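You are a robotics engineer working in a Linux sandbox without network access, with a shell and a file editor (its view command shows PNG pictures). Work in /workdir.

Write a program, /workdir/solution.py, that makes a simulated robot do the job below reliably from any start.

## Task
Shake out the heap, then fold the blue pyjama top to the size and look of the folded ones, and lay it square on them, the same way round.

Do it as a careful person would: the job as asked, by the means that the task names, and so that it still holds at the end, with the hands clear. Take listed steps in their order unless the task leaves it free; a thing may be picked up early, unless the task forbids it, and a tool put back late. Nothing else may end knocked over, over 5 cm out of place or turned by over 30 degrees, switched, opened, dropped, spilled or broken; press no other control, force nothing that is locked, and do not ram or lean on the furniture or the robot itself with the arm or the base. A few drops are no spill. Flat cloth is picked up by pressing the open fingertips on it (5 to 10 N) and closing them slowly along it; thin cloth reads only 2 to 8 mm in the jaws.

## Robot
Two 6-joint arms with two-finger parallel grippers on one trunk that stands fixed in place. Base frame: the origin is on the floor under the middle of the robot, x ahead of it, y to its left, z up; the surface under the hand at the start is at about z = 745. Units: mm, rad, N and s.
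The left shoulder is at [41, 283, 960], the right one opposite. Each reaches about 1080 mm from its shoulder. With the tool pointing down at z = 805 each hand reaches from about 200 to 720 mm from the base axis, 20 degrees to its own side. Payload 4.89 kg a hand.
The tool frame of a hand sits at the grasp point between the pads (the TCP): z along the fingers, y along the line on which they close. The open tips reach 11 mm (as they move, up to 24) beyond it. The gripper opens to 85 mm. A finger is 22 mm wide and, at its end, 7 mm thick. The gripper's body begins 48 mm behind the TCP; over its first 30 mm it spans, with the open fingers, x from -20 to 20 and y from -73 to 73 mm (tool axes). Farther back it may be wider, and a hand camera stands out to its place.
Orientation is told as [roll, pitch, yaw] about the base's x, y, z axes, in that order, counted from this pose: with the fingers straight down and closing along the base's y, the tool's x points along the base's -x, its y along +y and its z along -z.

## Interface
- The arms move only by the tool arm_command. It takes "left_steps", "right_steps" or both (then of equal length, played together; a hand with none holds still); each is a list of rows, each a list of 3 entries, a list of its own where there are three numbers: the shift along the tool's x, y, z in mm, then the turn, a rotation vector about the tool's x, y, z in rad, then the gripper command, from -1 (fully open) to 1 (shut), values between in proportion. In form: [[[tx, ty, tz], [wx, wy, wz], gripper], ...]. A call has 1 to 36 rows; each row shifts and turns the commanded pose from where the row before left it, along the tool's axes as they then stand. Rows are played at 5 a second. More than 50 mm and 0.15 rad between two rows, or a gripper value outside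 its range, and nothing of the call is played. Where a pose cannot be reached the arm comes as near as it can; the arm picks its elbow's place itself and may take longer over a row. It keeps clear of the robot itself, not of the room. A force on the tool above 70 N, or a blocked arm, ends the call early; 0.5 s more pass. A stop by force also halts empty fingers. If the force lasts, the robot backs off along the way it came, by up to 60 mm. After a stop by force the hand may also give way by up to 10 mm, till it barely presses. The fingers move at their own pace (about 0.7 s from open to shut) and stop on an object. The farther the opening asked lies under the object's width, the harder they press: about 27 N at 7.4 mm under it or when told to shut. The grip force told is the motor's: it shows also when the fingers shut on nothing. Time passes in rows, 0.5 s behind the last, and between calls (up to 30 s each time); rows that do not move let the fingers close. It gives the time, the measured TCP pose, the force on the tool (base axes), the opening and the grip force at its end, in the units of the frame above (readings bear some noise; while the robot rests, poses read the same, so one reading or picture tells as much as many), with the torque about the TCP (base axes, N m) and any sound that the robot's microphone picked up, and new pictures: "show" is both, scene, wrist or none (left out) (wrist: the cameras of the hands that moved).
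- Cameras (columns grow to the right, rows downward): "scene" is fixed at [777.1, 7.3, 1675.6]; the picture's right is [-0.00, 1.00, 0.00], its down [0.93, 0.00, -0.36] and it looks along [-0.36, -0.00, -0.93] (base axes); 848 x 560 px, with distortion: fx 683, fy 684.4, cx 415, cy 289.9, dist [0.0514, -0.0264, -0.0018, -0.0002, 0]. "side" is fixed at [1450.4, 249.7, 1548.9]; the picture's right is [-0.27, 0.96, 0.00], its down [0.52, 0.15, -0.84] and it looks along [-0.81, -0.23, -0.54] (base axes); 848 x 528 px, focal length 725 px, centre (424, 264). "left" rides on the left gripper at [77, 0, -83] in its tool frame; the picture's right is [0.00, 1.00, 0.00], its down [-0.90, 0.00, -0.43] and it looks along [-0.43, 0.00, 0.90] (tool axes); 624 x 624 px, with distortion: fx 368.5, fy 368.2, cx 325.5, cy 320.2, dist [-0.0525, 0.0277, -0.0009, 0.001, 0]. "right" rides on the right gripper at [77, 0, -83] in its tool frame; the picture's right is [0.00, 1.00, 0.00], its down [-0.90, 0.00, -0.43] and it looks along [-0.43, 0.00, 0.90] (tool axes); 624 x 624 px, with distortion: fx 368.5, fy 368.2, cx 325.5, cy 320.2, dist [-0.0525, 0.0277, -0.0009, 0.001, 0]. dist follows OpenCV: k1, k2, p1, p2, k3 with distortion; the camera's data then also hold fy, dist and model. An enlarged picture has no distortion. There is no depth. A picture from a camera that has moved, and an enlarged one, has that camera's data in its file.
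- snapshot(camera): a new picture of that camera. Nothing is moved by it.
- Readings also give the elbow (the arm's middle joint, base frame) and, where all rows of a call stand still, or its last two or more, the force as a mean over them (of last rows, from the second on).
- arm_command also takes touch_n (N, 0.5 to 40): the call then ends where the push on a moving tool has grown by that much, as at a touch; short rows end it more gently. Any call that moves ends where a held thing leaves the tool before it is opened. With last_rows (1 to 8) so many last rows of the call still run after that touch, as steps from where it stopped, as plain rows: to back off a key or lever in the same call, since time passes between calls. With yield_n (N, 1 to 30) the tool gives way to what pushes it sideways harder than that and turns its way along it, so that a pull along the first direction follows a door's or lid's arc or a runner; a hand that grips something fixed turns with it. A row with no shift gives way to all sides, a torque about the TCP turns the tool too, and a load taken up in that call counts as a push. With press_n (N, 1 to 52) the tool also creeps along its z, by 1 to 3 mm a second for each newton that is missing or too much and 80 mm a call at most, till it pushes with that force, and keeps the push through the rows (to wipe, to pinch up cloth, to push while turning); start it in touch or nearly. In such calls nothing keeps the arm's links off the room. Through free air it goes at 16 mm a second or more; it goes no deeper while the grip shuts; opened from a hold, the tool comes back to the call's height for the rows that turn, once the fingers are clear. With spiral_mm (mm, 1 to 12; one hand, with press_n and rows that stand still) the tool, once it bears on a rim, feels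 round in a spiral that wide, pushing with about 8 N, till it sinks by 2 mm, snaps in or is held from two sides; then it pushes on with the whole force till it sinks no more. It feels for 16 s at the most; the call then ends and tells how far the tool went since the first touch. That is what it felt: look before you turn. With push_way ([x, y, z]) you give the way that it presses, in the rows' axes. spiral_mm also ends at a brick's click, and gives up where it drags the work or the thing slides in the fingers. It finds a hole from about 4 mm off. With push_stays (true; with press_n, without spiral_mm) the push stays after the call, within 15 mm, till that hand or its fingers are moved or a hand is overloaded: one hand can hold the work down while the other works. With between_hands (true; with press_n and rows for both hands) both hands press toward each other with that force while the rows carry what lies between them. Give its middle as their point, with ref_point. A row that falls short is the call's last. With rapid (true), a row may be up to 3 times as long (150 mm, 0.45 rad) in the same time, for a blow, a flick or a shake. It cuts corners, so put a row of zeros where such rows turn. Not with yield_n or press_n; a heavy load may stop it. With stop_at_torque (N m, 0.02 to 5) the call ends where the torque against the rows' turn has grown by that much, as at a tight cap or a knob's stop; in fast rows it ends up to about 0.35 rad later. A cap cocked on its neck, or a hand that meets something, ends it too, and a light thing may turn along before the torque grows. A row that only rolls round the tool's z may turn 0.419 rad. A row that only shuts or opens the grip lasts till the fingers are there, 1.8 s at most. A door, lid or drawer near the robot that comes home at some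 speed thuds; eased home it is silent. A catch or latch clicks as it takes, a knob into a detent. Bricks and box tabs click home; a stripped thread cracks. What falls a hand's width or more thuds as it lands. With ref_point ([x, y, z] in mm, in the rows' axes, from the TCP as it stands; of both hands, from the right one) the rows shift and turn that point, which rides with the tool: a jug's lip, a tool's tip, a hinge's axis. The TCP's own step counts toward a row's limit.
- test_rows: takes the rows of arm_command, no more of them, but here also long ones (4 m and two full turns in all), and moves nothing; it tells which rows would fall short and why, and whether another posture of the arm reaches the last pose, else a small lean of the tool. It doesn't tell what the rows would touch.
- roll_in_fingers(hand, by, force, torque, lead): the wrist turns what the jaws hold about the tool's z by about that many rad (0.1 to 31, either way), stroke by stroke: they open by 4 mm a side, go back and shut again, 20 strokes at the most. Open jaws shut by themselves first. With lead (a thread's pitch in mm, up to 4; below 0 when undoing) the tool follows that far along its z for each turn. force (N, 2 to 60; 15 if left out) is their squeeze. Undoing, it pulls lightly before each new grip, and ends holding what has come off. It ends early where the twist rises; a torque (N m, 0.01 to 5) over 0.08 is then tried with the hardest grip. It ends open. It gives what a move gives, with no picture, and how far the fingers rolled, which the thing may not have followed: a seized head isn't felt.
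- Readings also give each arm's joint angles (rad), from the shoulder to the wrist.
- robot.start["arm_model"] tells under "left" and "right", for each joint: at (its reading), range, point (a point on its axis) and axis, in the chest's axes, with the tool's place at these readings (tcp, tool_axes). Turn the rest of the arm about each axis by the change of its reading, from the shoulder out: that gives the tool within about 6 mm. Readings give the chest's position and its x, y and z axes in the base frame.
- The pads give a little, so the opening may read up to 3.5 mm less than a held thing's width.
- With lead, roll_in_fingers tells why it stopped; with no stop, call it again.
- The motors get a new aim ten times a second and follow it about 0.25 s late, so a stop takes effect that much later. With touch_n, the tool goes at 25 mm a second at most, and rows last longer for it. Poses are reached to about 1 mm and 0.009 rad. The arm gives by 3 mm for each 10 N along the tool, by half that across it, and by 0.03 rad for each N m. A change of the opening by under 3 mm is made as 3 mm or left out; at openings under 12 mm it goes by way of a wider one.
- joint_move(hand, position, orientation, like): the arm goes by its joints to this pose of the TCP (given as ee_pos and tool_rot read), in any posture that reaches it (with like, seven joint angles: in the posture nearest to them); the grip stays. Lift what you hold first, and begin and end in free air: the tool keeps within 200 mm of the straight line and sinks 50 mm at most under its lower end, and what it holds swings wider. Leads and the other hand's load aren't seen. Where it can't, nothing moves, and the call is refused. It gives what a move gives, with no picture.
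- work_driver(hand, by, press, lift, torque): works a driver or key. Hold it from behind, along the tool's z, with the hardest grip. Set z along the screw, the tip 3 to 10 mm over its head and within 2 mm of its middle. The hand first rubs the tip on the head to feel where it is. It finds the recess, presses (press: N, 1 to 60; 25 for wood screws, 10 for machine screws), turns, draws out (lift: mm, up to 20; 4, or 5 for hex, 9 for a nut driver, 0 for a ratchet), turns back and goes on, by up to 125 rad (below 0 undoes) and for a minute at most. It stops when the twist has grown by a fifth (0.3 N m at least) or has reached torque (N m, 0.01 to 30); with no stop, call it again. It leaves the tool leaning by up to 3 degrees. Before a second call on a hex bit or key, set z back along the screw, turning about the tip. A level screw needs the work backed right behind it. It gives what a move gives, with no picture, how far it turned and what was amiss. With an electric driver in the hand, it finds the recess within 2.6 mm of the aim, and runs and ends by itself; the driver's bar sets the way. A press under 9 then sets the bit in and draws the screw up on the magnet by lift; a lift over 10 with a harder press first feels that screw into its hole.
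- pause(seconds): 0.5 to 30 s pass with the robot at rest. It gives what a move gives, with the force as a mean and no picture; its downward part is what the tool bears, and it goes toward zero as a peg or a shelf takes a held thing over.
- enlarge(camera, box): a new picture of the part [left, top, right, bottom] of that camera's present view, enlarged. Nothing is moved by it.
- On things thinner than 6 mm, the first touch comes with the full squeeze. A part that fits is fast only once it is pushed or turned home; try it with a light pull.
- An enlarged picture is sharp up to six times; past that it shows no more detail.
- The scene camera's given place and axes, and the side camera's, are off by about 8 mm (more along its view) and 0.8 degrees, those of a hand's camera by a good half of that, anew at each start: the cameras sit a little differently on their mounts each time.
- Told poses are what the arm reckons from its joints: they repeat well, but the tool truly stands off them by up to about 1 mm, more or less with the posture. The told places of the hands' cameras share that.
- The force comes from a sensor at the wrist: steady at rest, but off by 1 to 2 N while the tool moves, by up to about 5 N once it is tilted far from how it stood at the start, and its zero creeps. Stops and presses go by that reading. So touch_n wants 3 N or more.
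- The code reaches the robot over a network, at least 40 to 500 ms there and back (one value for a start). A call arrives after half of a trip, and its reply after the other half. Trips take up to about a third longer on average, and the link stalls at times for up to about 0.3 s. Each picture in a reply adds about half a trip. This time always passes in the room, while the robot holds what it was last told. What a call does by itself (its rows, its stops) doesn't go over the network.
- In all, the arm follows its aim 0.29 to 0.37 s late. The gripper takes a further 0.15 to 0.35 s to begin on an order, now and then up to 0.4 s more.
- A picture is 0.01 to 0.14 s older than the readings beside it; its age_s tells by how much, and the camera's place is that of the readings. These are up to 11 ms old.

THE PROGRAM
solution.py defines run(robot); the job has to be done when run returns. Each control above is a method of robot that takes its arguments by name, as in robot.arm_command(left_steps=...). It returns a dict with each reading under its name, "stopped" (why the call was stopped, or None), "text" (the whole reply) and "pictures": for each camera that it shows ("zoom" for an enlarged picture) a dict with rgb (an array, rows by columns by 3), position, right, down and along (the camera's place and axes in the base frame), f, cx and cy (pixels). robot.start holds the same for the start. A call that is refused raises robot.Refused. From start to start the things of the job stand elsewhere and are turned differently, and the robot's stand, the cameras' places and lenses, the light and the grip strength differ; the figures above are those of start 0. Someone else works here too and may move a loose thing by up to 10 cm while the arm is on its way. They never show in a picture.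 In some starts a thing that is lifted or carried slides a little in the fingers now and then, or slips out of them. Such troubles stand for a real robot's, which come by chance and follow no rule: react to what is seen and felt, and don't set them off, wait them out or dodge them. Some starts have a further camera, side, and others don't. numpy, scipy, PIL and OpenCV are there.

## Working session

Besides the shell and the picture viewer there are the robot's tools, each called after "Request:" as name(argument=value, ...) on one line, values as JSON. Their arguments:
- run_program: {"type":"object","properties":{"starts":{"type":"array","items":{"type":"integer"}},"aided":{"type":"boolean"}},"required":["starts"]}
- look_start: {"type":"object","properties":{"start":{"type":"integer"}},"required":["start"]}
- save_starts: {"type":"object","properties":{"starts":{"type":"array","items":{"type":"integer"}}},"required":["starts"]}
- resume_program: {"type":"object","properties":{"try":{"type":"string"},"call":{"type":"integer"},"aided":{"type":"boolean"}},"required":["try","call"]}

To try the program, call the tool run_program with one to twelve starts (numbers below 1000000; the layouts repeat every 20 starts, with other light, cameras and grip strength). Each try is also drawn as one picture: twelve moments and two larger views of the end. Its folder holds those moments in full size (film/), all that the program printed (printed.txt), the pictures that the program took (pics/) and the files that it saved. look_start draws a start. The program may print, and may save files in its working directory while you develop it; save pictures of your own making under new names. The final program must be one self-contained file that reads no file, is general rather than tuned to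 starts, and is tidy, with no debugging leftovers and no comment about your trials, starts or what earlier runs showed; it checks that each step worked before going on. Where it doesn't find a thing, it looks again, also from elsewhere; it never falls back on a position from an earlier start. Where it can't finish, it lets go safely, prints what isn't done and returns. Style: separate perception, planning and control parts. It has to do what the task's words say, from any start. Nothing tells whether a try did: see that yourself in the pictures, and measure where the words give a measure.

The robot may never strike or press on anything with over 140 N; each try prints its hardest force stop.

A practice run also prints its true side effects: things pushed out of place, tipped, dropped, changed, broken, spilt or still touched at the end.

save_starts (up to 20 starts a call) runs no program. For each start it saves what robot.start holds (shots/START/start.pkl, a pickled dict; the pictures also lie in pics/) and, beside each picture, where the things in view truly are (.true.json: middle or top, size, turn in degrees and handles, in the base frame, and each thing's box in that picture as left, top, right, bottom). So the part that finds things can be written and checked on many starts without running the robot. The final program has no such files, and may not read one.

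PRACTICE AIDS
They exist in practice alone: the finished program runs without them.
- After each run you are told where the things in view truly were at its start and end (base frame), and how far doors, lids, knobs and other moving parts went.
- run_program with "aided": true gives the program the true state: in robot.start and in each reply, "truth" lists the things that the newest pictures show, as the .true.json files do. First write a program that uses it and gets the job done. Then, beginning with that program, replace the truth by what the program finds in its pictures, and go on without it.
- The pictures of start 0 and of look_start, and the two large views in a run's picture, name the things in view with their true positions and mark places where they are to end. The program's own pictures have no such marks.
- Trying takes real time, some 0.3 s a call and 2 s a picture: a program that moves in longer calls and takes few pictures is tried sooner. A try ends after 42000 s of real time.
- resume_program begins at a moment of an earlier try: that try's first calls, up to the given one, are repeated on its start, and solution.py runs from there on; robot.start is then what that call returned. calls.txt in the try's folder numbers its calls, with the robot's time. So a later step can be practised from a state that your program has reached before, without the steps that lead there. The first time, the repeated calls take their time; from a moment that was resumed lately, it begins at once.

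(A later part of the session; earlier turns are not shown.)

```bash
cd /workdir; ls; ls src dev; wc -l src/*.py; ls runs | tail -15
```

```text
dev
old
pics
runs
shots
solution.py
src
start0
dev:
aid.py
cal.py
data.py
e1.py
e2.py
e3.py
e4.py
e5.py
e6.py
fake.py
geo.py
lib.py
mk.sh
mont.py
none.py
p1.py
p2.py
s9.py
stereo.py
sub.py
t1.py
t2.py
t3.py
t4.py
t5.py
t6.py
t7.py
t8.py
t9.py
view.py

src:
10_base.py
20_see.py
22_find.py
24_garment.py
30_motion.py
40_plan.py
50_control.py
60_eyes.py
70_job.py
   78 src/10_base.py
  107 src/20_see.py
  158 src/22_find.py
  215 src/24_garment.py
  196 src/30_motion.py
  293 src/40_plan.py
  151 src/50_control.py
   89 src/60_eyes.py
  210 src/70_job.py
 1497 total
011_start109
011_start110
011_start111
012_start120
012_start122
012_start132
012_start134
012_start136
012_start138
012_start141
012_start144
012_start153
012_start155
012_start157
012_start159
```

```bash
cd /workdir; cat src/10_base.py src/20_see.py src/22_find.py
```

```text
"""Shake out a pyjama top, fold it and lay it on the pile of folded ones.

Lengths are in mm and angles in degrees, in the robot's base frame.
"""
from dataclasses import dataclass, field, replace
from functools import cached_property, partial
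from itertools import islice, permutations, product

import cv2
import numpy as np
from scipy import ndimage
from scipy.spatial.transform import Rotation

HANDS = ("left", "right")
SIDE = {"left": 1, "right": -1}
OTHER = {"left": "right", "right": "left"}
UP = np.array([0.0, 0.0, 1.0])
TABLE_Z = 745.0


class Setback(Exception):
    """A step did not work out; the garment has to be looked at anew."""


def heading(angle):
    """The level unit vector (x, y) at an azimuth."""
    angle = np.radians(angle)
    return np.stack([np.cos(angle), np.sin(angle)], -1)


def azimuth(vector):
    vector = np.asarray(vector)
    return np.degrees(np.arctan2(vector[..., 1], vector[..., 0]))


def wrap(angle, period=360.0):
    return (angle + period / 2) % period - period / 2


def length(vector):
    return np.linalg.norm(vector, axis=-1)


def at_height(xy, z):
    xy = np.asarray(xy, float)[..., :2]
    return np.concatenate([xy, np.broadcast_to(z, xy.shape[:-1])[..., None]], -1)


@dataclass
class Frame:
    """A point on the table and an azimuth; on a garment that runs from the collar downward."""
    origin: np.ndarray
    axis: float

    def local(self, xy):
        offset = np.asarray(xy)[..., :2] - self.origin
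        return np.stack([offset @ heading(self.axis), offset @ heading(self.axis + 90)], -1)

    def point(self, along, across):
        return (self.origin + np.multiply.outer(along, heading(self.axis))
                + np.multiply.outer(across, heading(self.axis + 90)))


@dataclass
class Box(Frame):
    """A rectangle round its origin."""
    length: float
    width: float
    top: float = TABLE_Z

    def corners(self, margin=0.0):
        return np.array([self.point(a * (self.length / 2 + margin), b * (self.width / 2 + margin))
                         for a, b in ((-1, -1), (-1, 1), (1, 1), (1, -1))])

    def distance(self, xy):
        """Distance from the outline, below zero inside."""
        excess = np.abs(self.local(xy)) - [self.length / 2, self.width / 2]
        return length(np.maximum(excess, 0)) + np.minimum(excess.max(-1), 0)


# ---------------------------------------------------------------------------
# Perception: pictures redrawn as seen from above
# ---------------------------------------------------------------------------

CLOTH_Z = TABLE_Z + 6
FINGER_SLOPE = 0.08         # below this line of sight a hand camera may see its own fingers


def project(picture, points):
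    """Columns and rows of points in a picture, and their slope below its axis."""
    offset = np.asarray(points, float) - picture["position"]
    depth = np.maximum(offset @ picture["along"], 1e-3)
    x, y = (np.clip(offset @ picture[axis] / depth, -1.5, 1.5) for axis in ("right", "down"))
    k1, k2, p1, p2, k3 = np.zeros(5) if picture.get("dist") is None else picture["dist"]
    r2 = x * x + y * y
    gain = 1 + r2 * (k1 + r2 * (k2 + r2 * k3))
    return (picture["cx"] + picture["f"] * (x * gain + 2 * p1 * x * y + p2 * (r2 + 2 * x * x)),
            picture["cy"] + picture.get("fy", picture["f"]) * (y * gain + p1 * (r2 + 2 * y * y) + 2 * p2 * x * y), y)


def blur(layer, sigma):
    return cv2.GaussianBlur(layer.astype(np.float32), (0, 0), sigma)


def disc(radius):
    return cv2.getStructuringElement(cv2.MORPH_ELLIPSE, (2 * int(radius) + 1,) * 2)


def grown(mask, radius):
    return cv2.dilate(mask.astype(np.uint8), disc(radius)) > 0


def opened(mask, radius):
    return cv2.morphologyEx(mask.astype(np.uint8), cv2.MORPH_OPEN, disc(radius)) > 0


def pieces(mask, least):
    """The connected parts of a mask with at least so many cells, the largest first."""
    count, labels, stats, _ = cv2.connectedComponentsWithStats(mask.astype(np.uint8))
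    areas = stats[:, cv2.CC_STAT_AREA]
    return [labels == i for i in sorted(range(1, count), key=lambda i: -areas[i]) if areas[i] >= least]


class TopView:
    """A hand camera's picture on a level square grid; rows run along x and columns along y."""

    def __init__(self, picture, centre, radius, z, step=1.0):
        self.picture, self.z, self.step = picture, z, step
        self.corner = np.asarray(centre[:2], float) - radius
        self.grid = self.corner + step * np.indices((int(2 * radius / step),) * 2).transpose(1, 2, 0)
        rgb = np.asarray(picture["rgb"], np.float32)
        columns, rows, slope = project(picture, at_height(self.grid, z))
        self.pixels = columns.astype(np.float32), rows.astype(np.float32)
        self.seen = ((columns > 1) & (rows > 1) & (columns < rgb.shape[1] - 2) & (rows < rgb.shape[0] - 2)
                     & (slope < FINGER_SLOPE))
        self.shade = self.redraw(np.log(rgb.sum(-1) + 20))
        red, green, blue = self.redraw(blur(rgb, 0.8)).transpose(2, 0, 1)
        total = red + green + blue + 20
        self.tint = (blue - (red + green) / 2) / total
        pale = self.seen & (np.abs(self.tint) < 0.08)
        if pale.any():
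            self.tint -= np.median(self.tint[pale & (total >= np.median(total[pale]))])
        self.blue = self.seen & (self.tint > 0.075) & (blue - green > 0.3 * (blue - red)) & (total > 70)
        self.yellow = self.seen & (self.tint < -0.075)
        self.light = self.seen & ~self.blue & (self.shade > np.median(self.shade[self.blue]) if self.blue.any() else False)

    def redraw(self, layer):
        return cv2.remap(layer, *self.pixels, cv2.INTER_LINEAR, borderMode=cv2.BORDER_REPLICATE)

    @cached_property
    def curvature(self):
        smooth = blur(self.shade, 1.2)
        return [blur(cv2.Sobel(smooth, -1, *order) / 4, 1.0) for order in ((0, 2), (1, 1), (2, 0))]

    def line_strength(self, points, normals):
        """From 0 to 1: how plainly a thin dark line, square to the normals, runs through the points."""
        xx, xy, yy = (self.sample(layer, points) for layer in self.curvature)
        x, y = normals[..., 0], normals[..., 1]
        across = xx * x * x + 2 * xy * x * y + yy * y * y
        return np.clip((across - np.abs(xx + yy - across) - 0.002) / 0.012, 0, 1)

    def sample(self, layer, points):
        cells = (np.asarray(points)[..., :2] - self.corner) / self.step
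        return ndimage.map_coordinates(np.asarray(layer, np.float32), np.moveaxis(cells, -1, 0), order=1)

    def middle(self, mask):
        return self.grid[mask].mean(0)

    def area(self, mask):
        return float(mask.sum()) * self.step ** 2

    def cloth(self):
        """Blue cloth together with the print on it."""
        blue = opened(self.blue, 2 / self.step)
        bays = cv2.morphologyEx(blue.astype(np.uint8), cv2.MORPH_CLOSE, disc(24 / self.step)) > 0
        joined = cv2.morphologyEx((blue | (bays & self.yellow)).astype(np.uint8), cv2.MORPH_CLOSE, disc(2 / self.step))
        return ndimage.binary_fill_holes(joined)

    def hidden_by(self, box, margin):
        """The cells that a block standing on the table covers in this picture."""
        camera = self.picture["position"]
        corners = np.concatenate([at_height(box.corners(margin), z) for z in (TABLE_Z, box.top)])
        shadow = camera + (corners - camera) * ((camera[2] - self.z) / (camera[2] - corners[:, 2:]))
        cells = np.round((shadow[:, :2] - self.corner) / self.step).astype(np.int32)[:, ::-1]
        return cv2.fillConvexPoly(np.zeros(self.seen.shape, np.uint8), cv2.convexHull(cells.copy()), 1) > 0


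# ---------------------------------------------------------------------------
# Perception: the table, the pile and what else lies there
# ---------------------------------------------------------------------------

ROOM_CENTRE, ROOM_RADIUS = np.array([720.0, 0.0]), 700.0
MOON_AREA = 1000.0          # the least that the printed moon covers


def room_view(picture, z):
    return TopView(picture, ROOM_CENTRE, ROOM_RADIUS, z, 2.5)


def best_run(values):
    """The slice with the greatest sum."""
    sums = np.r_[0, np.cumsum(values)]
    stop = int(np.argmax(sums - np.minimum.accumulate(sums)))
    return slice(int(np.argmin(sums[:stop + 1])), stop)


def best_rectangle(view, votes, centre, axes, radius, step):
    """The rectangle near the centre that takes in the greatest sum of votes, or None."""
    offsets = np.arange(-radius, radius + 1, step)
    best = 0, None
    for axis in axes:
        grid = Frame(centre, axis).point(offsets[:, None], offsets)
        turned = view.sample(votes, grid)
        rows = columns = slice(int(0.4 * len(offsets)), int(0.6 * len(offsets)))
        for _ in range(3):
            rows = best_run(turned[:, columns].sum(1))
            columns = best_run(turned[rows].sum(0))
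        if turned[rows, columns].sum() > best[0]:
            size = step * len(offsets[rows]), step * len(offsets[columns])
            best = turned[rows, columns].sum(), Box(grid[rows, columns].mean((0, 1)), axis, *size)
    return best[1]


def table_top(view):
    """The smooth, pale surface that the cloth lies on."""
    shade = np.log(np.asarray(view.picture["rgb"], np.float32) + 8)
    slope = view.redraw(np.maximum(np.hypot(*np.gradient(blur(shade, 1.2), axis=(0, 1))).max(-1),
                                   3.5 * np.hypot(*np.gradient(blur(shade[..., 0] - shade[..., 2], 2.0)))))
    cloth = view.cloth()
    around = grown(cloth, 60 / view.step) & ~grown(cloth, 25 / view.step) & view.seen
    reference = around if around.any() else view.seen
    brightness = view.shade - np.median(view.shade[reference])
    plain = (slope < 0.028) & view.seen & ((np.abs(view.tint) < 0.035) & (brightness > -0.7) | (brightness > -0.1))
    parts = pieces(opened(plain, 8 / view.step), 4000 / view.step ** 2)
    top = grown(cloth, 15 / view.step)
    for part in [part for part in parts if (part & around).sum() > 0.12 * around.sum()] or parts[:1]:
        top |= grown(part, 5 / view.step)
    return top


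def find_table(pictures):
    views = [room_view(picture, TABLE_Z) for picture in pictures]
    votes = sum(np.where(table_top(view), 1.0, -1.0) * view.seen for view in views)
    return best_rectangle(views[0], np.clip(votes, -1, 1) - 0.02, ROOM_CENTRE, np.arange(0, 90, 1.5), 800, 6.0)


def print_marks(view, mask):
    """The middles and areas of the marks printed on a piece of cloth, the largest first."""
    marks = pieces(opened(mask & view.light, 1 / view.step), 25 / view.step ** 2)
    return [(view.middle(mark), view.area(mark)) for mark in marks]


def print_axis(marks):
    """From the collar downward, as the moon and its stars tell; None if they don't show."""
    if not marks or marks[0][1] < MOON_AREA:
        return None
    stars = [(point, area) for point, area in marks[1:] if length(point - marks[0][0]) < 110]
    if len(stars) < 2:
        return None
    points, areas = map(np.array, zip(*stars))
    return float(azimuth(np.average(points, 0, areas) - marks[0][0])) - 90


def sight_moons(pictures, z):
    """Where whole moons show on blue cloth, the largest first."""
    views = [room_view(picture, z) for picture in pictures]
    moons = []
    for point, area in sorted((mark for view in views for mark in print_marks(view, view.cloth())), key=lambda m: -m[1]):
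        if area > MOON_AREA and all(length(point - moon) > 60 for moon in moons):
            moons.append(point)
    return moons


def moon_height(pictures, place, z):
    """How high the moon near a place lies, by pictures that one camera took from two sides; None if it doesn't show."""
    across, cameras = [], []
    for picture in pictures:
        view = TopView(picture, place, 150, z)
        marks = print_marks(view, view.cloth())
        if not marks or marks[0][1] < MOON_AREA:
            return None
        ray = at_height(marks[0][0], z) - picture["position"]
        across.append(np.eye(3) - np.outer(ray, ray) / (ray @ ray))
        cameras.append(across[-1] @ picture["position"])
    return float(np.linalg.solve(sum(across), sum(cameras))[2])


def common_mask(views, masks, landmarks):
    """What all masks share once they are shifted so that they agree about a landmark."""
    return np.all([view.sample(mask, view.grid + landmark - np.mean(landmarks, axis=0)) > 0.5
                   for view, mask, landmark in zip(views, masks, landmarks)], axis=0)


def out_to_edges(box, view, mask):
    """The box, with each side moved out to where the mask reaches beyond it."""
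    reaches = []
    for turn, depth, breadth in ((0, box.length, box.width), (90, box.width, box.length)) * 2:
        side = Frame(box.origin, box.axis + turn + 180 * (len(reaches) // 2))
        steps = depth / 2 + np.arange(-12.0, 30.0)
        inside = view.sample(mask, side.point(steps[:, None], np.linspace(-0.45, 0.45, 41) * breadth)) > 0.5
        ends = steps[inside.argmin(0)][~inside.all(0)]
        reaches.append(np.percentile(ends, 90) if len(ends) else depth / 2)
    far, left, near, right = reaches
    return Box(box.point((far - near) / 2, (left - right) / 2), wrap(box.axis), far + near, left + right)


def measure_pile(pictures, centre, top):
    """The pile near the centre, and the share of its rim that is clear of other cloth; None if it doesn't show."""
    views = [TopView(picture, centre, 260, top) for picture in pictures]
    masks = [view.cloth() for view in views]
    marks = [print_marks(view, mask) for view, mask in zip(views, masks)]
    axes = [axis for axis in map(print_axis, marks) if axis is not None]
    moons = [one[0][0] for one in marks if one]
    if not axes or len(moons) < 2 or length(moons[0] - moons[1]) > 35:
        return None
    mask = common_mask(views, masks, moons)
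    core = best_rectangle(views[0], np.where(mask, 1.0, -2.0), moons[0], axes[0] + np.arange(-14, 14.1, 0.5), 190, 1.5)
    if core is None or not 130 < core.width < core.length < 290:
        return None
    pile = replace(out_to_edges(core, views[0], mask), top=top)
    clear = ~mask & views[0].seen & views[1].seen
    return pile, float(clear[np.abs(pile.distance(views[0].grid) - 14) < 3].mean())


def sight_garment(pictures, table, pile):
    """The points of the largest piece of loose cloth on the table, and whether all of it shows; or None."""
    views = [room_view(picture, CLOTH_Z + 10) for picture in pictures]
    loose = np.any([view.cloth() & ~view.hidden_by(pile, 12) for view in views], axis=0)
    parts = [part for part in pieces(opened(loose, 2), 600) if table.distance(views[0].middle(part)) < 60]
    if not parts:
        return None
    unseen = ~np.all([view.seen for view in views], axis=0)
    return views[0].grid[parts[0]], not (grown(parts[0], 2) & unseen).any()


def box_round(picture, points):
    """A square part of a picture that shows all of the points."""
    columns, rows, _ = project(picture, points)
    low, high = np.array([columns.min(), rows.min()]), np.array([columns.max(), rows.max()])
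    size = np.array(picture["rgb"].shape[1::-1])
    half = int(min((high - low).max() / 2 + 16, size.min() / 2))
    middle = np.clip((low + high) / 2, half, size - half).astype(int)
    return np.r_[middle - half, middle + half].tolist()
```

```bash
cd /workdir; cat src/24_garment.py src/30_motion.py
```

```text
# ---------------------------------------------------------------------------
# Perception: the garment
# ---------------------------------------------------------------------------

# The top as it lies flat, front up: down from the collar's points, and across toward the wearer's left.
FLAT_AREA = 152000.0
TOP_EDGE = np.array([(13, 0), (12, 25), (7, 40), (1, 49), (10, 58), (17, 75), (29, 100), (44, 130)], float)
ARMHOLE = np.array([(52, 128), (62, 124), (72, 122), (82, 120), (92, 119), (102, 119), (112, 121)], float)
PRINT = np.array([(135, -28), (134, 18.5), (105, 38.5), (167, 38.5)])      # the moon and its three stars
SHOULDER_SPAN, SHOULDER_EDGE = 230.0, 36.5
BODY_WIDTH, SLEEVE_SPAN = 308.0, 450.0
CONTOUR_STEP = 2.0


def mean_frame(frames):
    return Frame(np.mean([frame.origin for frame in frames], axis=0),
                 float(azimuth(sum(heading(frame.axis) for frame in frames))))


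@dataclass
class Corner:
    """A part of the outline that sticks out."""
    index: int
    point: np.ndarray           # well inside its tip
    outward: float
    sharpness: float
    stitched: float             # the length of stitched edge beside it


@dataclass
class Shoulders:
    frame: Frame                # its origin lies midway between the two shoulders' edges
    face_up: bool
    misfit: float

    def belong_to(self, print_frame):
        along, across = print_frame.local(self.frame.origin)
        return abs(along - SHOULDER_EDGE) < 45 and abs(across) < 35 and abs(wrap(self.frame.axis - print_frame.axis)) < 15

    def facing(self, bar):
        """+1 if a bar from the right hand to the left one points to the wearer's left, else -1."""
        return 1 if (abs(wrap(bar - self.frame.axis - 90)) < 90) == self.face_up else -1


def contour_of(view, mask):
    """Evenly spaced points round a mask, anticlockwise."""
    contours = cv2.findContours(mask.astype(np.uint8), cv2.RETR_EXTERNAL, cv2.CHAIN_APPROX_NONE)[0]
    points = view.corner + view.step * max(contours, key=len)[:, 0, ::-1]
    if cv2.contourArea(points.astype(np.float32), oriented=True) < 0:
        points = points[::-1]
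    points = ndimage.gaussian_filter1d(points, 1.5, axis=0, mode="wrap")
    run = np.r_[0, np.cumsum(length(np.diff(points, axis=0)))]
    return np.stack([np.interp(np.arange(0, run[-1], CONTOUR_STEP), run, values) for values in points.T], -1)


def stitched_edge(views, contour):
    """Where a line of stitches runs a finger's width inside the outline, as at a hem or a cuff."""
    normals = heading(azimuth(ndimage.gaussian_filter1d(contour, 6, axis=0, order=1, mode="wrap")) + 90)[:, None]
    points = contour[:, None] + np.arange(10.0, 20.0)[:, None] * normals
    strength = np.max([view.line_strength(points, normals) for view in views], axis=0)
    return ndimage.uniform_filter1d(strength, 13, axis=0, mode="wrap").max(1) > 0.6


def find_corners(view, mask, contour, stitched, radius=44.0):
    cells = view.grid[::3, ::3][mask[::3, ::3]]
    fill = cv2.filter2D(mask.astype(np.float32), -1, disc(radius) / disc(radius).sum(), borderType=cv2.BORDER_CONSTANT)
    fill = view.sample(fill, contour)
    corners = []
    for index in np.flatnonzero((fill == ndimage.minimum_filter1d(fill, 35, mode="wrap")) & (fill < 0.43)):
        tip = contour[index]
        near = cells[length(cells - tip) < 1.6 * radius]
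        outward = azimuth(tip - near.mean(0))
        cap = near[((near - tip) @ heading(outward) > -30) & (length(near - tip) < radius)]
        beside = CONTOUR_STEP * stitched.take(index + np.arange(-20, 21), mode="wrap").sum()
        corners.append(Corner(int(index), cap.mean(0), float(outward), 0.5 - float(fill[index]), float(beside)))
    return corners


def find_print(view, mask):
    """The frame at the collar that the moon and stars give, or None if they don't lie smooth and whole."""
    marks = print_marks(view, mask)
    axis = print_axis(marks)
    if axis is None:
        return None
    points = np.array([point for point, _ in marks])
    frame = Frame(points[0] - Frame(np.zeros(2), axis).point(*PRINT[0]), axis)
    gaps = length(frame.point(*PRINT.T)[:, None] - points)
    shown = gaps.min(1) < 16
    if shown.sum() < 3:
        return None
    seen, drawn = (p[:, 0] + 1j * p[:, 1] for p in (points[gaps.argmin(1)[shown]], PRINT[shown]))
    turn = np.angle(((seen - seen.mean()) * (drawn - drawn.mean()).conj()).sum())
    origin = seen.mean() - drawn.mean() * np.exp(1j * turn)
    return Frame(np.array([origin.real, origin.imag]), float(np.degrees(turn)))


def shoulder_lines(contour):
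    """Stretches of the outline that have the shape of two shoulders and a collar: (misfit, frame)."""
    ahead = contour[(np.arange(len(contour))[:, None] + np.arange(170)) % len(contour)]
    far = length(ahead - contour[:, None]) >= SHOULDER_SPAN
    found = []
    for stretch, end in zip(ahead[::2], far.argmax(1)[::2]):
        if end:
            frame = Frame((stretch[0] + stretch[end]) / 2, float(azimuth(stretch[end] - stretch[0])) + 90)
            along, across = frame.local(stretch[:end]).T
            drawn = np.interp(np.abs(across), *TOP_EDGE.T[::-1]) - SHOULDER_EDGE
            found.append((float(np.sqrt(np.mean((along - drawn) ** 2))), frame))
    return sorted((pair for pair in found if pair[0] < 9), key=lambda pair: pair[0])


def find_shoulders(view, mask):
    """The shoulders, if they lie flat with the collar between them and an armhole seam on each side."""
    shifts = np.arange(-14.0, 15.0)[:, None]
    best = None
    for misfit, frame in shoulder_lines(contour_of(view, mask))[:40]:
        sideways, downward = heading(frame.axis + 90), heading(frame.axis)
        seams = [view.line_strength(frame.point(ARMHOLE[:, 0] - SHOULDER_EDGE, side * (ARMHOLE[:, 1] + shifts)), sideways)
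                 for side in (1, -1)]
        seams = [ndimage.maximum_filter1d(seam, 5, axis=0).mean(1).max() for seam in seams]
        collar = view.line_strength(frame.point(np.arange(20.0, 42.0)[:, None] - SHOULDER_EDGE, np.arange(-24, 25, 6.0)), downward)
        collar = ndimage.maximum_filter1d(collar, 5, axis=0).mean(1).max()
        chest = view.sample(mask, frame.point(np.arange(20, 141, 20.0)[:, None], np.arange(-110, 111, 20.0))).mean()
        misfit += 5 * (2 - sum(seams)) + 4 * (1 - collar) + 40 * (1 - chest)
        if misfit < 9.5 and (best is None or misfit < best[0]):
            best = misfit, frame
    if best is None:
        return None
    misfit, frame = best
    chest = frame.point(np.arange(50, 161, 2.0)[:, None], np.arange(-70, 51, 2.0))
    return Shoulders(frame, view.sample(mask & view.light, chest).mean() > 0.04, misfit)


class Garment:
    """The top as both hand cameras see it at a height; a pile beside it is left out."""

    def __init__(self, pictures, centre, z, pile=None):
        self.views = [TopView(picture, centre, 340, z) for picture in pictures]
        self.unknown = [~view.seen | (pile is not None and view.hidden_by(pile, 12)) for view in self.views]
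        self.masks = [(pieces(opened(view.cloth() & ~unknown, 3), 1) or [np.zeros_like(unknown)])[0]
                      for view, unknown in zip(self.views, self.unknown)]
        either = self.masks[0] | self.masks[1]
        parts = pieces(either & (self.masks[0] | self.unknown[0]) & (self.masks[1] | self.unknown[1]), 2500)
        if not parts:
            raise Setback("the top isn't where it was expected")
        self.mask = parts[0]
        view = self.views[0]
        self.centre, self.openness = view.middle(self.mask), view.area(self.mask) / FLAT_AREA
        self.contour = contour_of(view, self.mask)
        self.stitched = stitched_edge(self.views, self.contour)
        self.corners = find_corners(view, self.mask, self.contour, self.stitched)

    def shoulders(self):
        found = [find_shoulders(view, mask) for view, mask in zip(self.views, self.masks) if mask.any()]
        front = self.front()
        found = sorted((one for one in found if one and (front is None or one.belong_to(front[0]))), key=lambda one: one.misfit)
        if not found:
            return None
        agreeing = [one.frame for one in found if length(one.frame.origin - found[0].frame.origin) < 25]
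        return replace(found[0], frame=mean_frame(agreeing))

    def front(self):
        """The frame that the print gives, and the outline round it; None if the print doesn't show."""
        frames = list(map(find_print, self.views, self.masks))
        shown = [i for i, frame in enumerate(frames) if frame]
        if not shown:
            return None
        mask = common_mask([self.views[i] for i in shown], [self.masks[i] for i in shown],
                           [frames[i].point(*PRINT[0]) for i in shown])
        return mean_frame([frames[i] for i in shown]), contour_of(self.views[0], mask)

    def edge_between(self, first, second):
        """Of the shorter way round between two corners: how straight it is, and its stitched length."""
        count = len(self.contour)
        start, steps = min(((a.index, (b.index - a.index) % count) for a, b in ((first, second), (second, first))),
                           key=lambda way: way[1])
        stretch = (start + np.arange(steps + 1)) % count
        chord = length(self.contour[first.index] - self.contour[second.index])
        return chord / (CONTOUR_STEP * steps), CONTOUR_STEP * self.stitched[stretch].sum()


@dataclass
class HalfFold:
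    """The top lying front up with its bottom folded under: how far down a frame its edges lie."""
    frame: Frame
    collar: float
    hem: float
    fold: float
    slope: float = 0.0

    def fold_at(self, across):
        return self.fold + self.slope * across


def measure_half_fold(garment, pinched_in_front):
    front = garment.front()
    if front is None:
        raise Setback("the front doesn't lie smooth on top after the first fold")
    along, across = front[0].local(front[1]).T
    edge = (np.abs(across) < 105) & (along > PRINT[0, 0] + 15)
    if edge.sum() < 50:
        raise Setback("the fold doesn't show")
    slope, fold = np.polyfit(across[edge], along[edge], 1)
    # The side that was pinched is drawn toward the shoulders, and a bent collar straightens when the top is lifted.
    lowest_collar, front_length = (8.0, 384.0) if pinched_in_front else (-18.0, 414.0)
    top = HalfFold(front[0], min(along[np.abs(across) < 65].min(), lowest_collar), 2 * fold - front_length, fold, slope)
    if abs(slope) > 0.12 or np.abs(along - top.fold_at(across))[edge].max() > 12:
        raise Setback("the fold isn't straight")
    low = across[along > fold - 45]
    if min(low.max(), -low.min()) < BODY_WIDTH / 2 - 35:
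        raise Setback("the top is gathered at the fold")
    if top.collar < -38 or along.min() < top.collar - 5:
        raise Setback("cloth sticks out above the collar")
    return top


# ---------------------------------------------------------------------------
# Planning: arm motions
# ---------------------------------------------------------------------------

ARM_BASE = {"left": np.array([60.0, 420.0, 960.0]), "right": np.array([60.0, -420.0, 960.0])}
UPPER_ARM, FOREARM, WRIST_OFFSET, WRIST_LINK, TOOL_LENGTH = 425.0, 392.0, 134.0, 100.0, 242.0
FINGERS_DOWN = np.diag([-1.0, 1.0, -1.0])
TIP = 22.0                  # from the TCP to where the fingertips hold cloth
ROW_SHIFT, ROW_TURN = 48.0, 0.145
LINK_RADII = np.array([50.0, 55.0, 38.0, 40.0, 40.0, 42.0, 22.0, 32.0, 16.0])
ARM_GAP = 25.0              # kept between the two arms
LEANS = np.array([(x, y) for x in range(-72, 73, 6) for y in range(-72, 73, 6)
                  if np.hypot(x, y) <= 72], float)


@dataclass
class Aim:
    """Where a hand's fingertips are to be; the tool may lean as the reach needs it."""
    point: np.ndarray
    yaw: float
    lean: np.ndarray = field(default_factory=lambda: np.zeros(2))   # where the tips point, by how much
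    level_tips: bool = False                                        # lean only about the closing line
    rigid: bool = False                                             # lean exactly as given


def tool_rotation(yaw, lean):
    lean = np.radians(np.asarray(lean, float))
    tilt = np.stack([lean[..., 1], -lean[..., 0], np.zeros(lean.shape[:-1])], -1)
    upright = Rotation.from_euler("z", yaw, degrees=True).as_matrix() @ FINGERS_DOWN
    return Rotation.from_rotvec(tilt).as_matrix() @ upright


def aim_of(tcp, rotation):
    """The aim that gives this tool pose."""
    z = rotation[:, 2]
    lean = z[:2] / max(length(z[:2]), 1e-9) * np.degrees(np.arccos(np.clip(-z[2], -1, 1)))
    spin = tool_rotation(0.0, lean).T @ rotation
    return Aim(tcp + TIP * z, -float(azimuth(spin[:, 0])), lean, rigid=True)


def pose_of(aim):
    rotation = tool_rotation(aim.yaw, aim.lean)
    return aim.point - TIP * rotation[:, 2], rotation


class Posture:
    """The links of one arm as capsules, for any number of tool poses."""

    def __init__(self, hand, tcp, rotation):
        x, y, z = (rotation[..., i] for i in range(3))
        base, wrist = ARM_BASE[hand], tcp - TOOL_LENGTH * z
        spread = np.maximum(length((wrist - base)[..., :2]), WRIST_OFFSET + 1)
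        swing = azimuth(wrist - base) + SIDE[hand] * np.degrees(np.arcsin(WRIST_OFFSET / spread))
        out, inward = at_height(heading(swing), 0.0), at_height(heading(swing - 90 * SIDE[hand]), 0.0)
        link = SIDE[hand] * np.cross(inward, z)
        link /= length(link)[..., None]
        knuckle = wrist - WRIST_LINK * link
        ahead, above = ((knuckle - base) * out).sum(-1), knuckle[..., 2] - base[2]
        self.stretch = np.hypot(ahead, above)
        cosine = (UPPER_ARM ** 2 + self.stretch ** 2 - FOREARM ** 2) / (2 * UPPER_ARM * self.stretch)
        rise = (np.arctan2(above, ahead) + np.arccos(np.clip(cosine, -1, 1)))[..., None]
        elbow = base + UPPER_ARM * (np.cos(rise) * out + np.sin(rise) * UP)
        self.roll = np.degrees(np.arctan2((np.cross(link, -x) * z).sum(-1), (link * -x).sum(-1)))
        self.ahead = ahead
        camera = tcp + 85 * x - 100 * z
        links = [(base + 138 * inward, elbow + 138 * inward), (elbow + 27 * inward, elbow + 147 * inward),
                 (elbow + 7 * inward, knuckle - 127 * inward), (knuckle - 147 * inward, knuckle - 7 * inward),
                 (knuckle - 10 * link, knuckle + 110 * link), (wrist - 20 * z, wrist + 140 * z),
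                 (tcp - 72 * z - 45 * y, tcp - 72 * z + 45 * y), (camera, camera - z),
                 (tcp - 50 * z, tcp + 8 * z)]
        self.starts = np.stack([a for a, _ in links], -2)
        self.ends = np.stack([b for _, b in links], -2)

    def workable(self, pile, slack=0.0):
        """Within the joints' range, and clear of the table and the pile."""
        points = np.concatenate([self.starts[..., 2:-1, :], self.ends[..., 2:-1, :]], -2)
        radii = np.tile(LINK_RADII[2:-1], 2)
        ground = TABLE_Z if pile is None else np.where(pile.distance(points) < radii, pile.top, TABLE_Z)
        clear = (points[..., 2] - radii - ground).min(-1) > 12 - slack
        return (clear & (self.stretch < 803 + slack) & (self.ahead > 140 - slack)
                & (np.abs(self.roll) < 163 + slack))


def arm_gap(left, right, left_index=Ellipsis, right_index=Ellipsis):
    """The least distance between the links of the two arms."""
    p, q = left.starts[left_index][..., :, None, :], right.starts[right_index][..., None, :, :]
    u, v = left.ends[left_index][..., :, None, :] - p, right.ends[right_index][..., None, :, :] - q
    w = p - q
    uu, vv, uv, uw, vw = ((a * b).sum(-1) for a, b in ((u, u), (v, v), (u, v), (u, w), (v, w)))
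    s = np.clip((uv * vw - vv * uw) / np.maximum(uu * vv - uv ** 2, 1e-6), 0, 1)
    t = np.clip((uv * s + vw) / vv, 0, 1)
    s = np.clip((uv * t - uw) / uu, 0, 1)
    gaps = length(w + s[..., None] * u - t[..., None] * v) - LINK_RADII[:, None] - LINK_RADII
    return gaps.min((-1, -2))


def choose_leans(aims, before, pile):
    """Fix both tools' leans: as near as can be to those wished for and those before."""
    options = {}
    for hand, aim in aims.items():
        if aim.rigid:
            leans = aim.lean[None]
        elif aim.level_tips:
            leans = np.arange(-40, 41, 4.0)[:, None] * heading(aim.yaw)
        else:
            leans = aim.lean + LEANS
            leans = leans[length(leans) <= 75]
        rotation = tool_rotation(aim.yaw, leans)
        posture = Posture(hand, aim.point - TIP * rotation[..., 2], rotation)
        cost = length(leans - aim.lean) ** 2
        if before is not None:
            cost = cost + 0.25 * length(leans - before[hand].lean) ** 2
        usable = np.flatnonzero(posture.workable(pile) | aim.rigid)
        if not len(usable):
            return None
        options[hand] = leans, posture, cost, usable[np.argsort(cost[usable])]
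    (_, left, left_cost, lefts), (_, right, right_cost, rights) = options["left"], options["right"]
    i, j = lefts[0], rights[0]
    if arm_gap(left, right, i, j) < ARM_GAP + 12 and len(lefts) * len(rights) > 1:
        few = [index[:120:max(1, min(len(index), 120) // 24)] for index in (lefts, rights)]
        i, j = (grid.ravel() for grid in np.meshgrid(*few))
        clear = arm_gap(left, right, i, j) >= ARM_GAP + 12
        if not clear.any():
            return None
        best = np.argmin(np.where(clear, left_cost[i] + right_cost[j], np.inf))
        i, j = i[best], j[best]
    return {hand: replace(aims[hand], lean=options[hand][0][k], rigid=True) for hand, k in zip(HANDS, (i, j))}


def blend(first, second, share):
    return {hand: Aim(first[hand].point + share * (second[hand].point - first[hand].point),
                      first[hand].yaw + share * (second[hand].yaw - first[hand].yaw),
                      first[hand].lean + share * (second[hand].lean - first[hand].lean)) for hand in HANDS}


def connect(first, second, pile, depth=3):
    """The stations that lead from one pair of fixed aims to the next without a clash."""
    stations = [blend(first, second, share) for share in np.linspace(0, 1, 9)[1:-1]]
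    postures = {hand: Posture(hand, *map(np.array, zip(*(pose_of(s[hand]) for s in stations)))) for hand in HANDS}
    moving = [hand for hand in HANDS if first[hand] is not second[hand]]
    if any(np.abs(np.diff(postures[hand].roll)).max() > 180 for hand in moving):
        return None
    if (all(postures[hand].workable(pile, slack=9).all() for hand in moving)
            and arm_gap(*postures.values()).min() >= ARM_GAP):
        return [second]
    if depth == 0:
        return None
    halfway = blend(first, second, 0.5)
    middle = choose_leans({hand: halfway[hand] if hand in moving else first[hand] for hand in HANDS}, None, pile)
    if middle is None:
        return None
    middle.update({hand: first[hand] for hand in HANDS if hand not in moving})
    head = connect(first, middle, pile, depth - 1)
    tail = head and connect(middle, second, pile, depth - 1)
    return tail and head + tail


def plan_route(start, waypoints, pile):
    """Stations from the start through the waypoints, or None. A hand without an aim stays."""
    route = [start]
    for waypoint in waypoints:
        here = route[-1]
        there = choose_leans({**here, **waypoint}, here, pile)
        if there is None:
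            return None
        for hand in HANDS:
            if hand in waypoint:
                roll = [Posture(hand, *pose_of(aim[hand])).roll for aim in (here, there)]
                turn = roll[0] - roll[1]
                there[hand].yaw = here[hand].yaw + turn + wrap(there[hand].yaw - here[hand].yaw - turn)
            else:
                there[hand] = here[hand]
        leg = connect(here, there, pile)
        if leg is None:
            return None
        route += leg
    return route


def sample_route(route, shift=ROW_SHIFT):
    """Tool poses along the route, one pair for each row."""
    fine = [route[0]] + [blend(a, b, share) for a, b in zip(route, route[1:]) for share in np.linspace(0, 1, 7)[1:]]
    effort = np.zeros(len(fine) - 1)
    for hand in HANDS:
        tcp, rotation = map(np.array, zip(*(pose_of(station[hand]) for station in fine)))
        turn = Rotation.from_matrix(rotation[:-1].transpose(0, 2, 1) @ rotation[1:]).magnitude()
        effort = np.maximum.reduce([effort, length(np.diff(tcp, axis=0)) / shift, turn / (ROW_TURN * shift / ROW_SHIFT)])
    effort = np.r_[0, np.cumsum(effort + 1e-6)]
    poses = []
    for index in np.interp(np.linspace(0, effort[-1], int(effort[-1]) + 2)[1:], effort, np.arange(len(fine))):
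        whole = min(int(index), len(fine) - 2)
        poses.append({hand: pose_of(aim) for hand, aim in blend(fine[whole], fine[whole + 1], index - whole).items()})
    return poses
```

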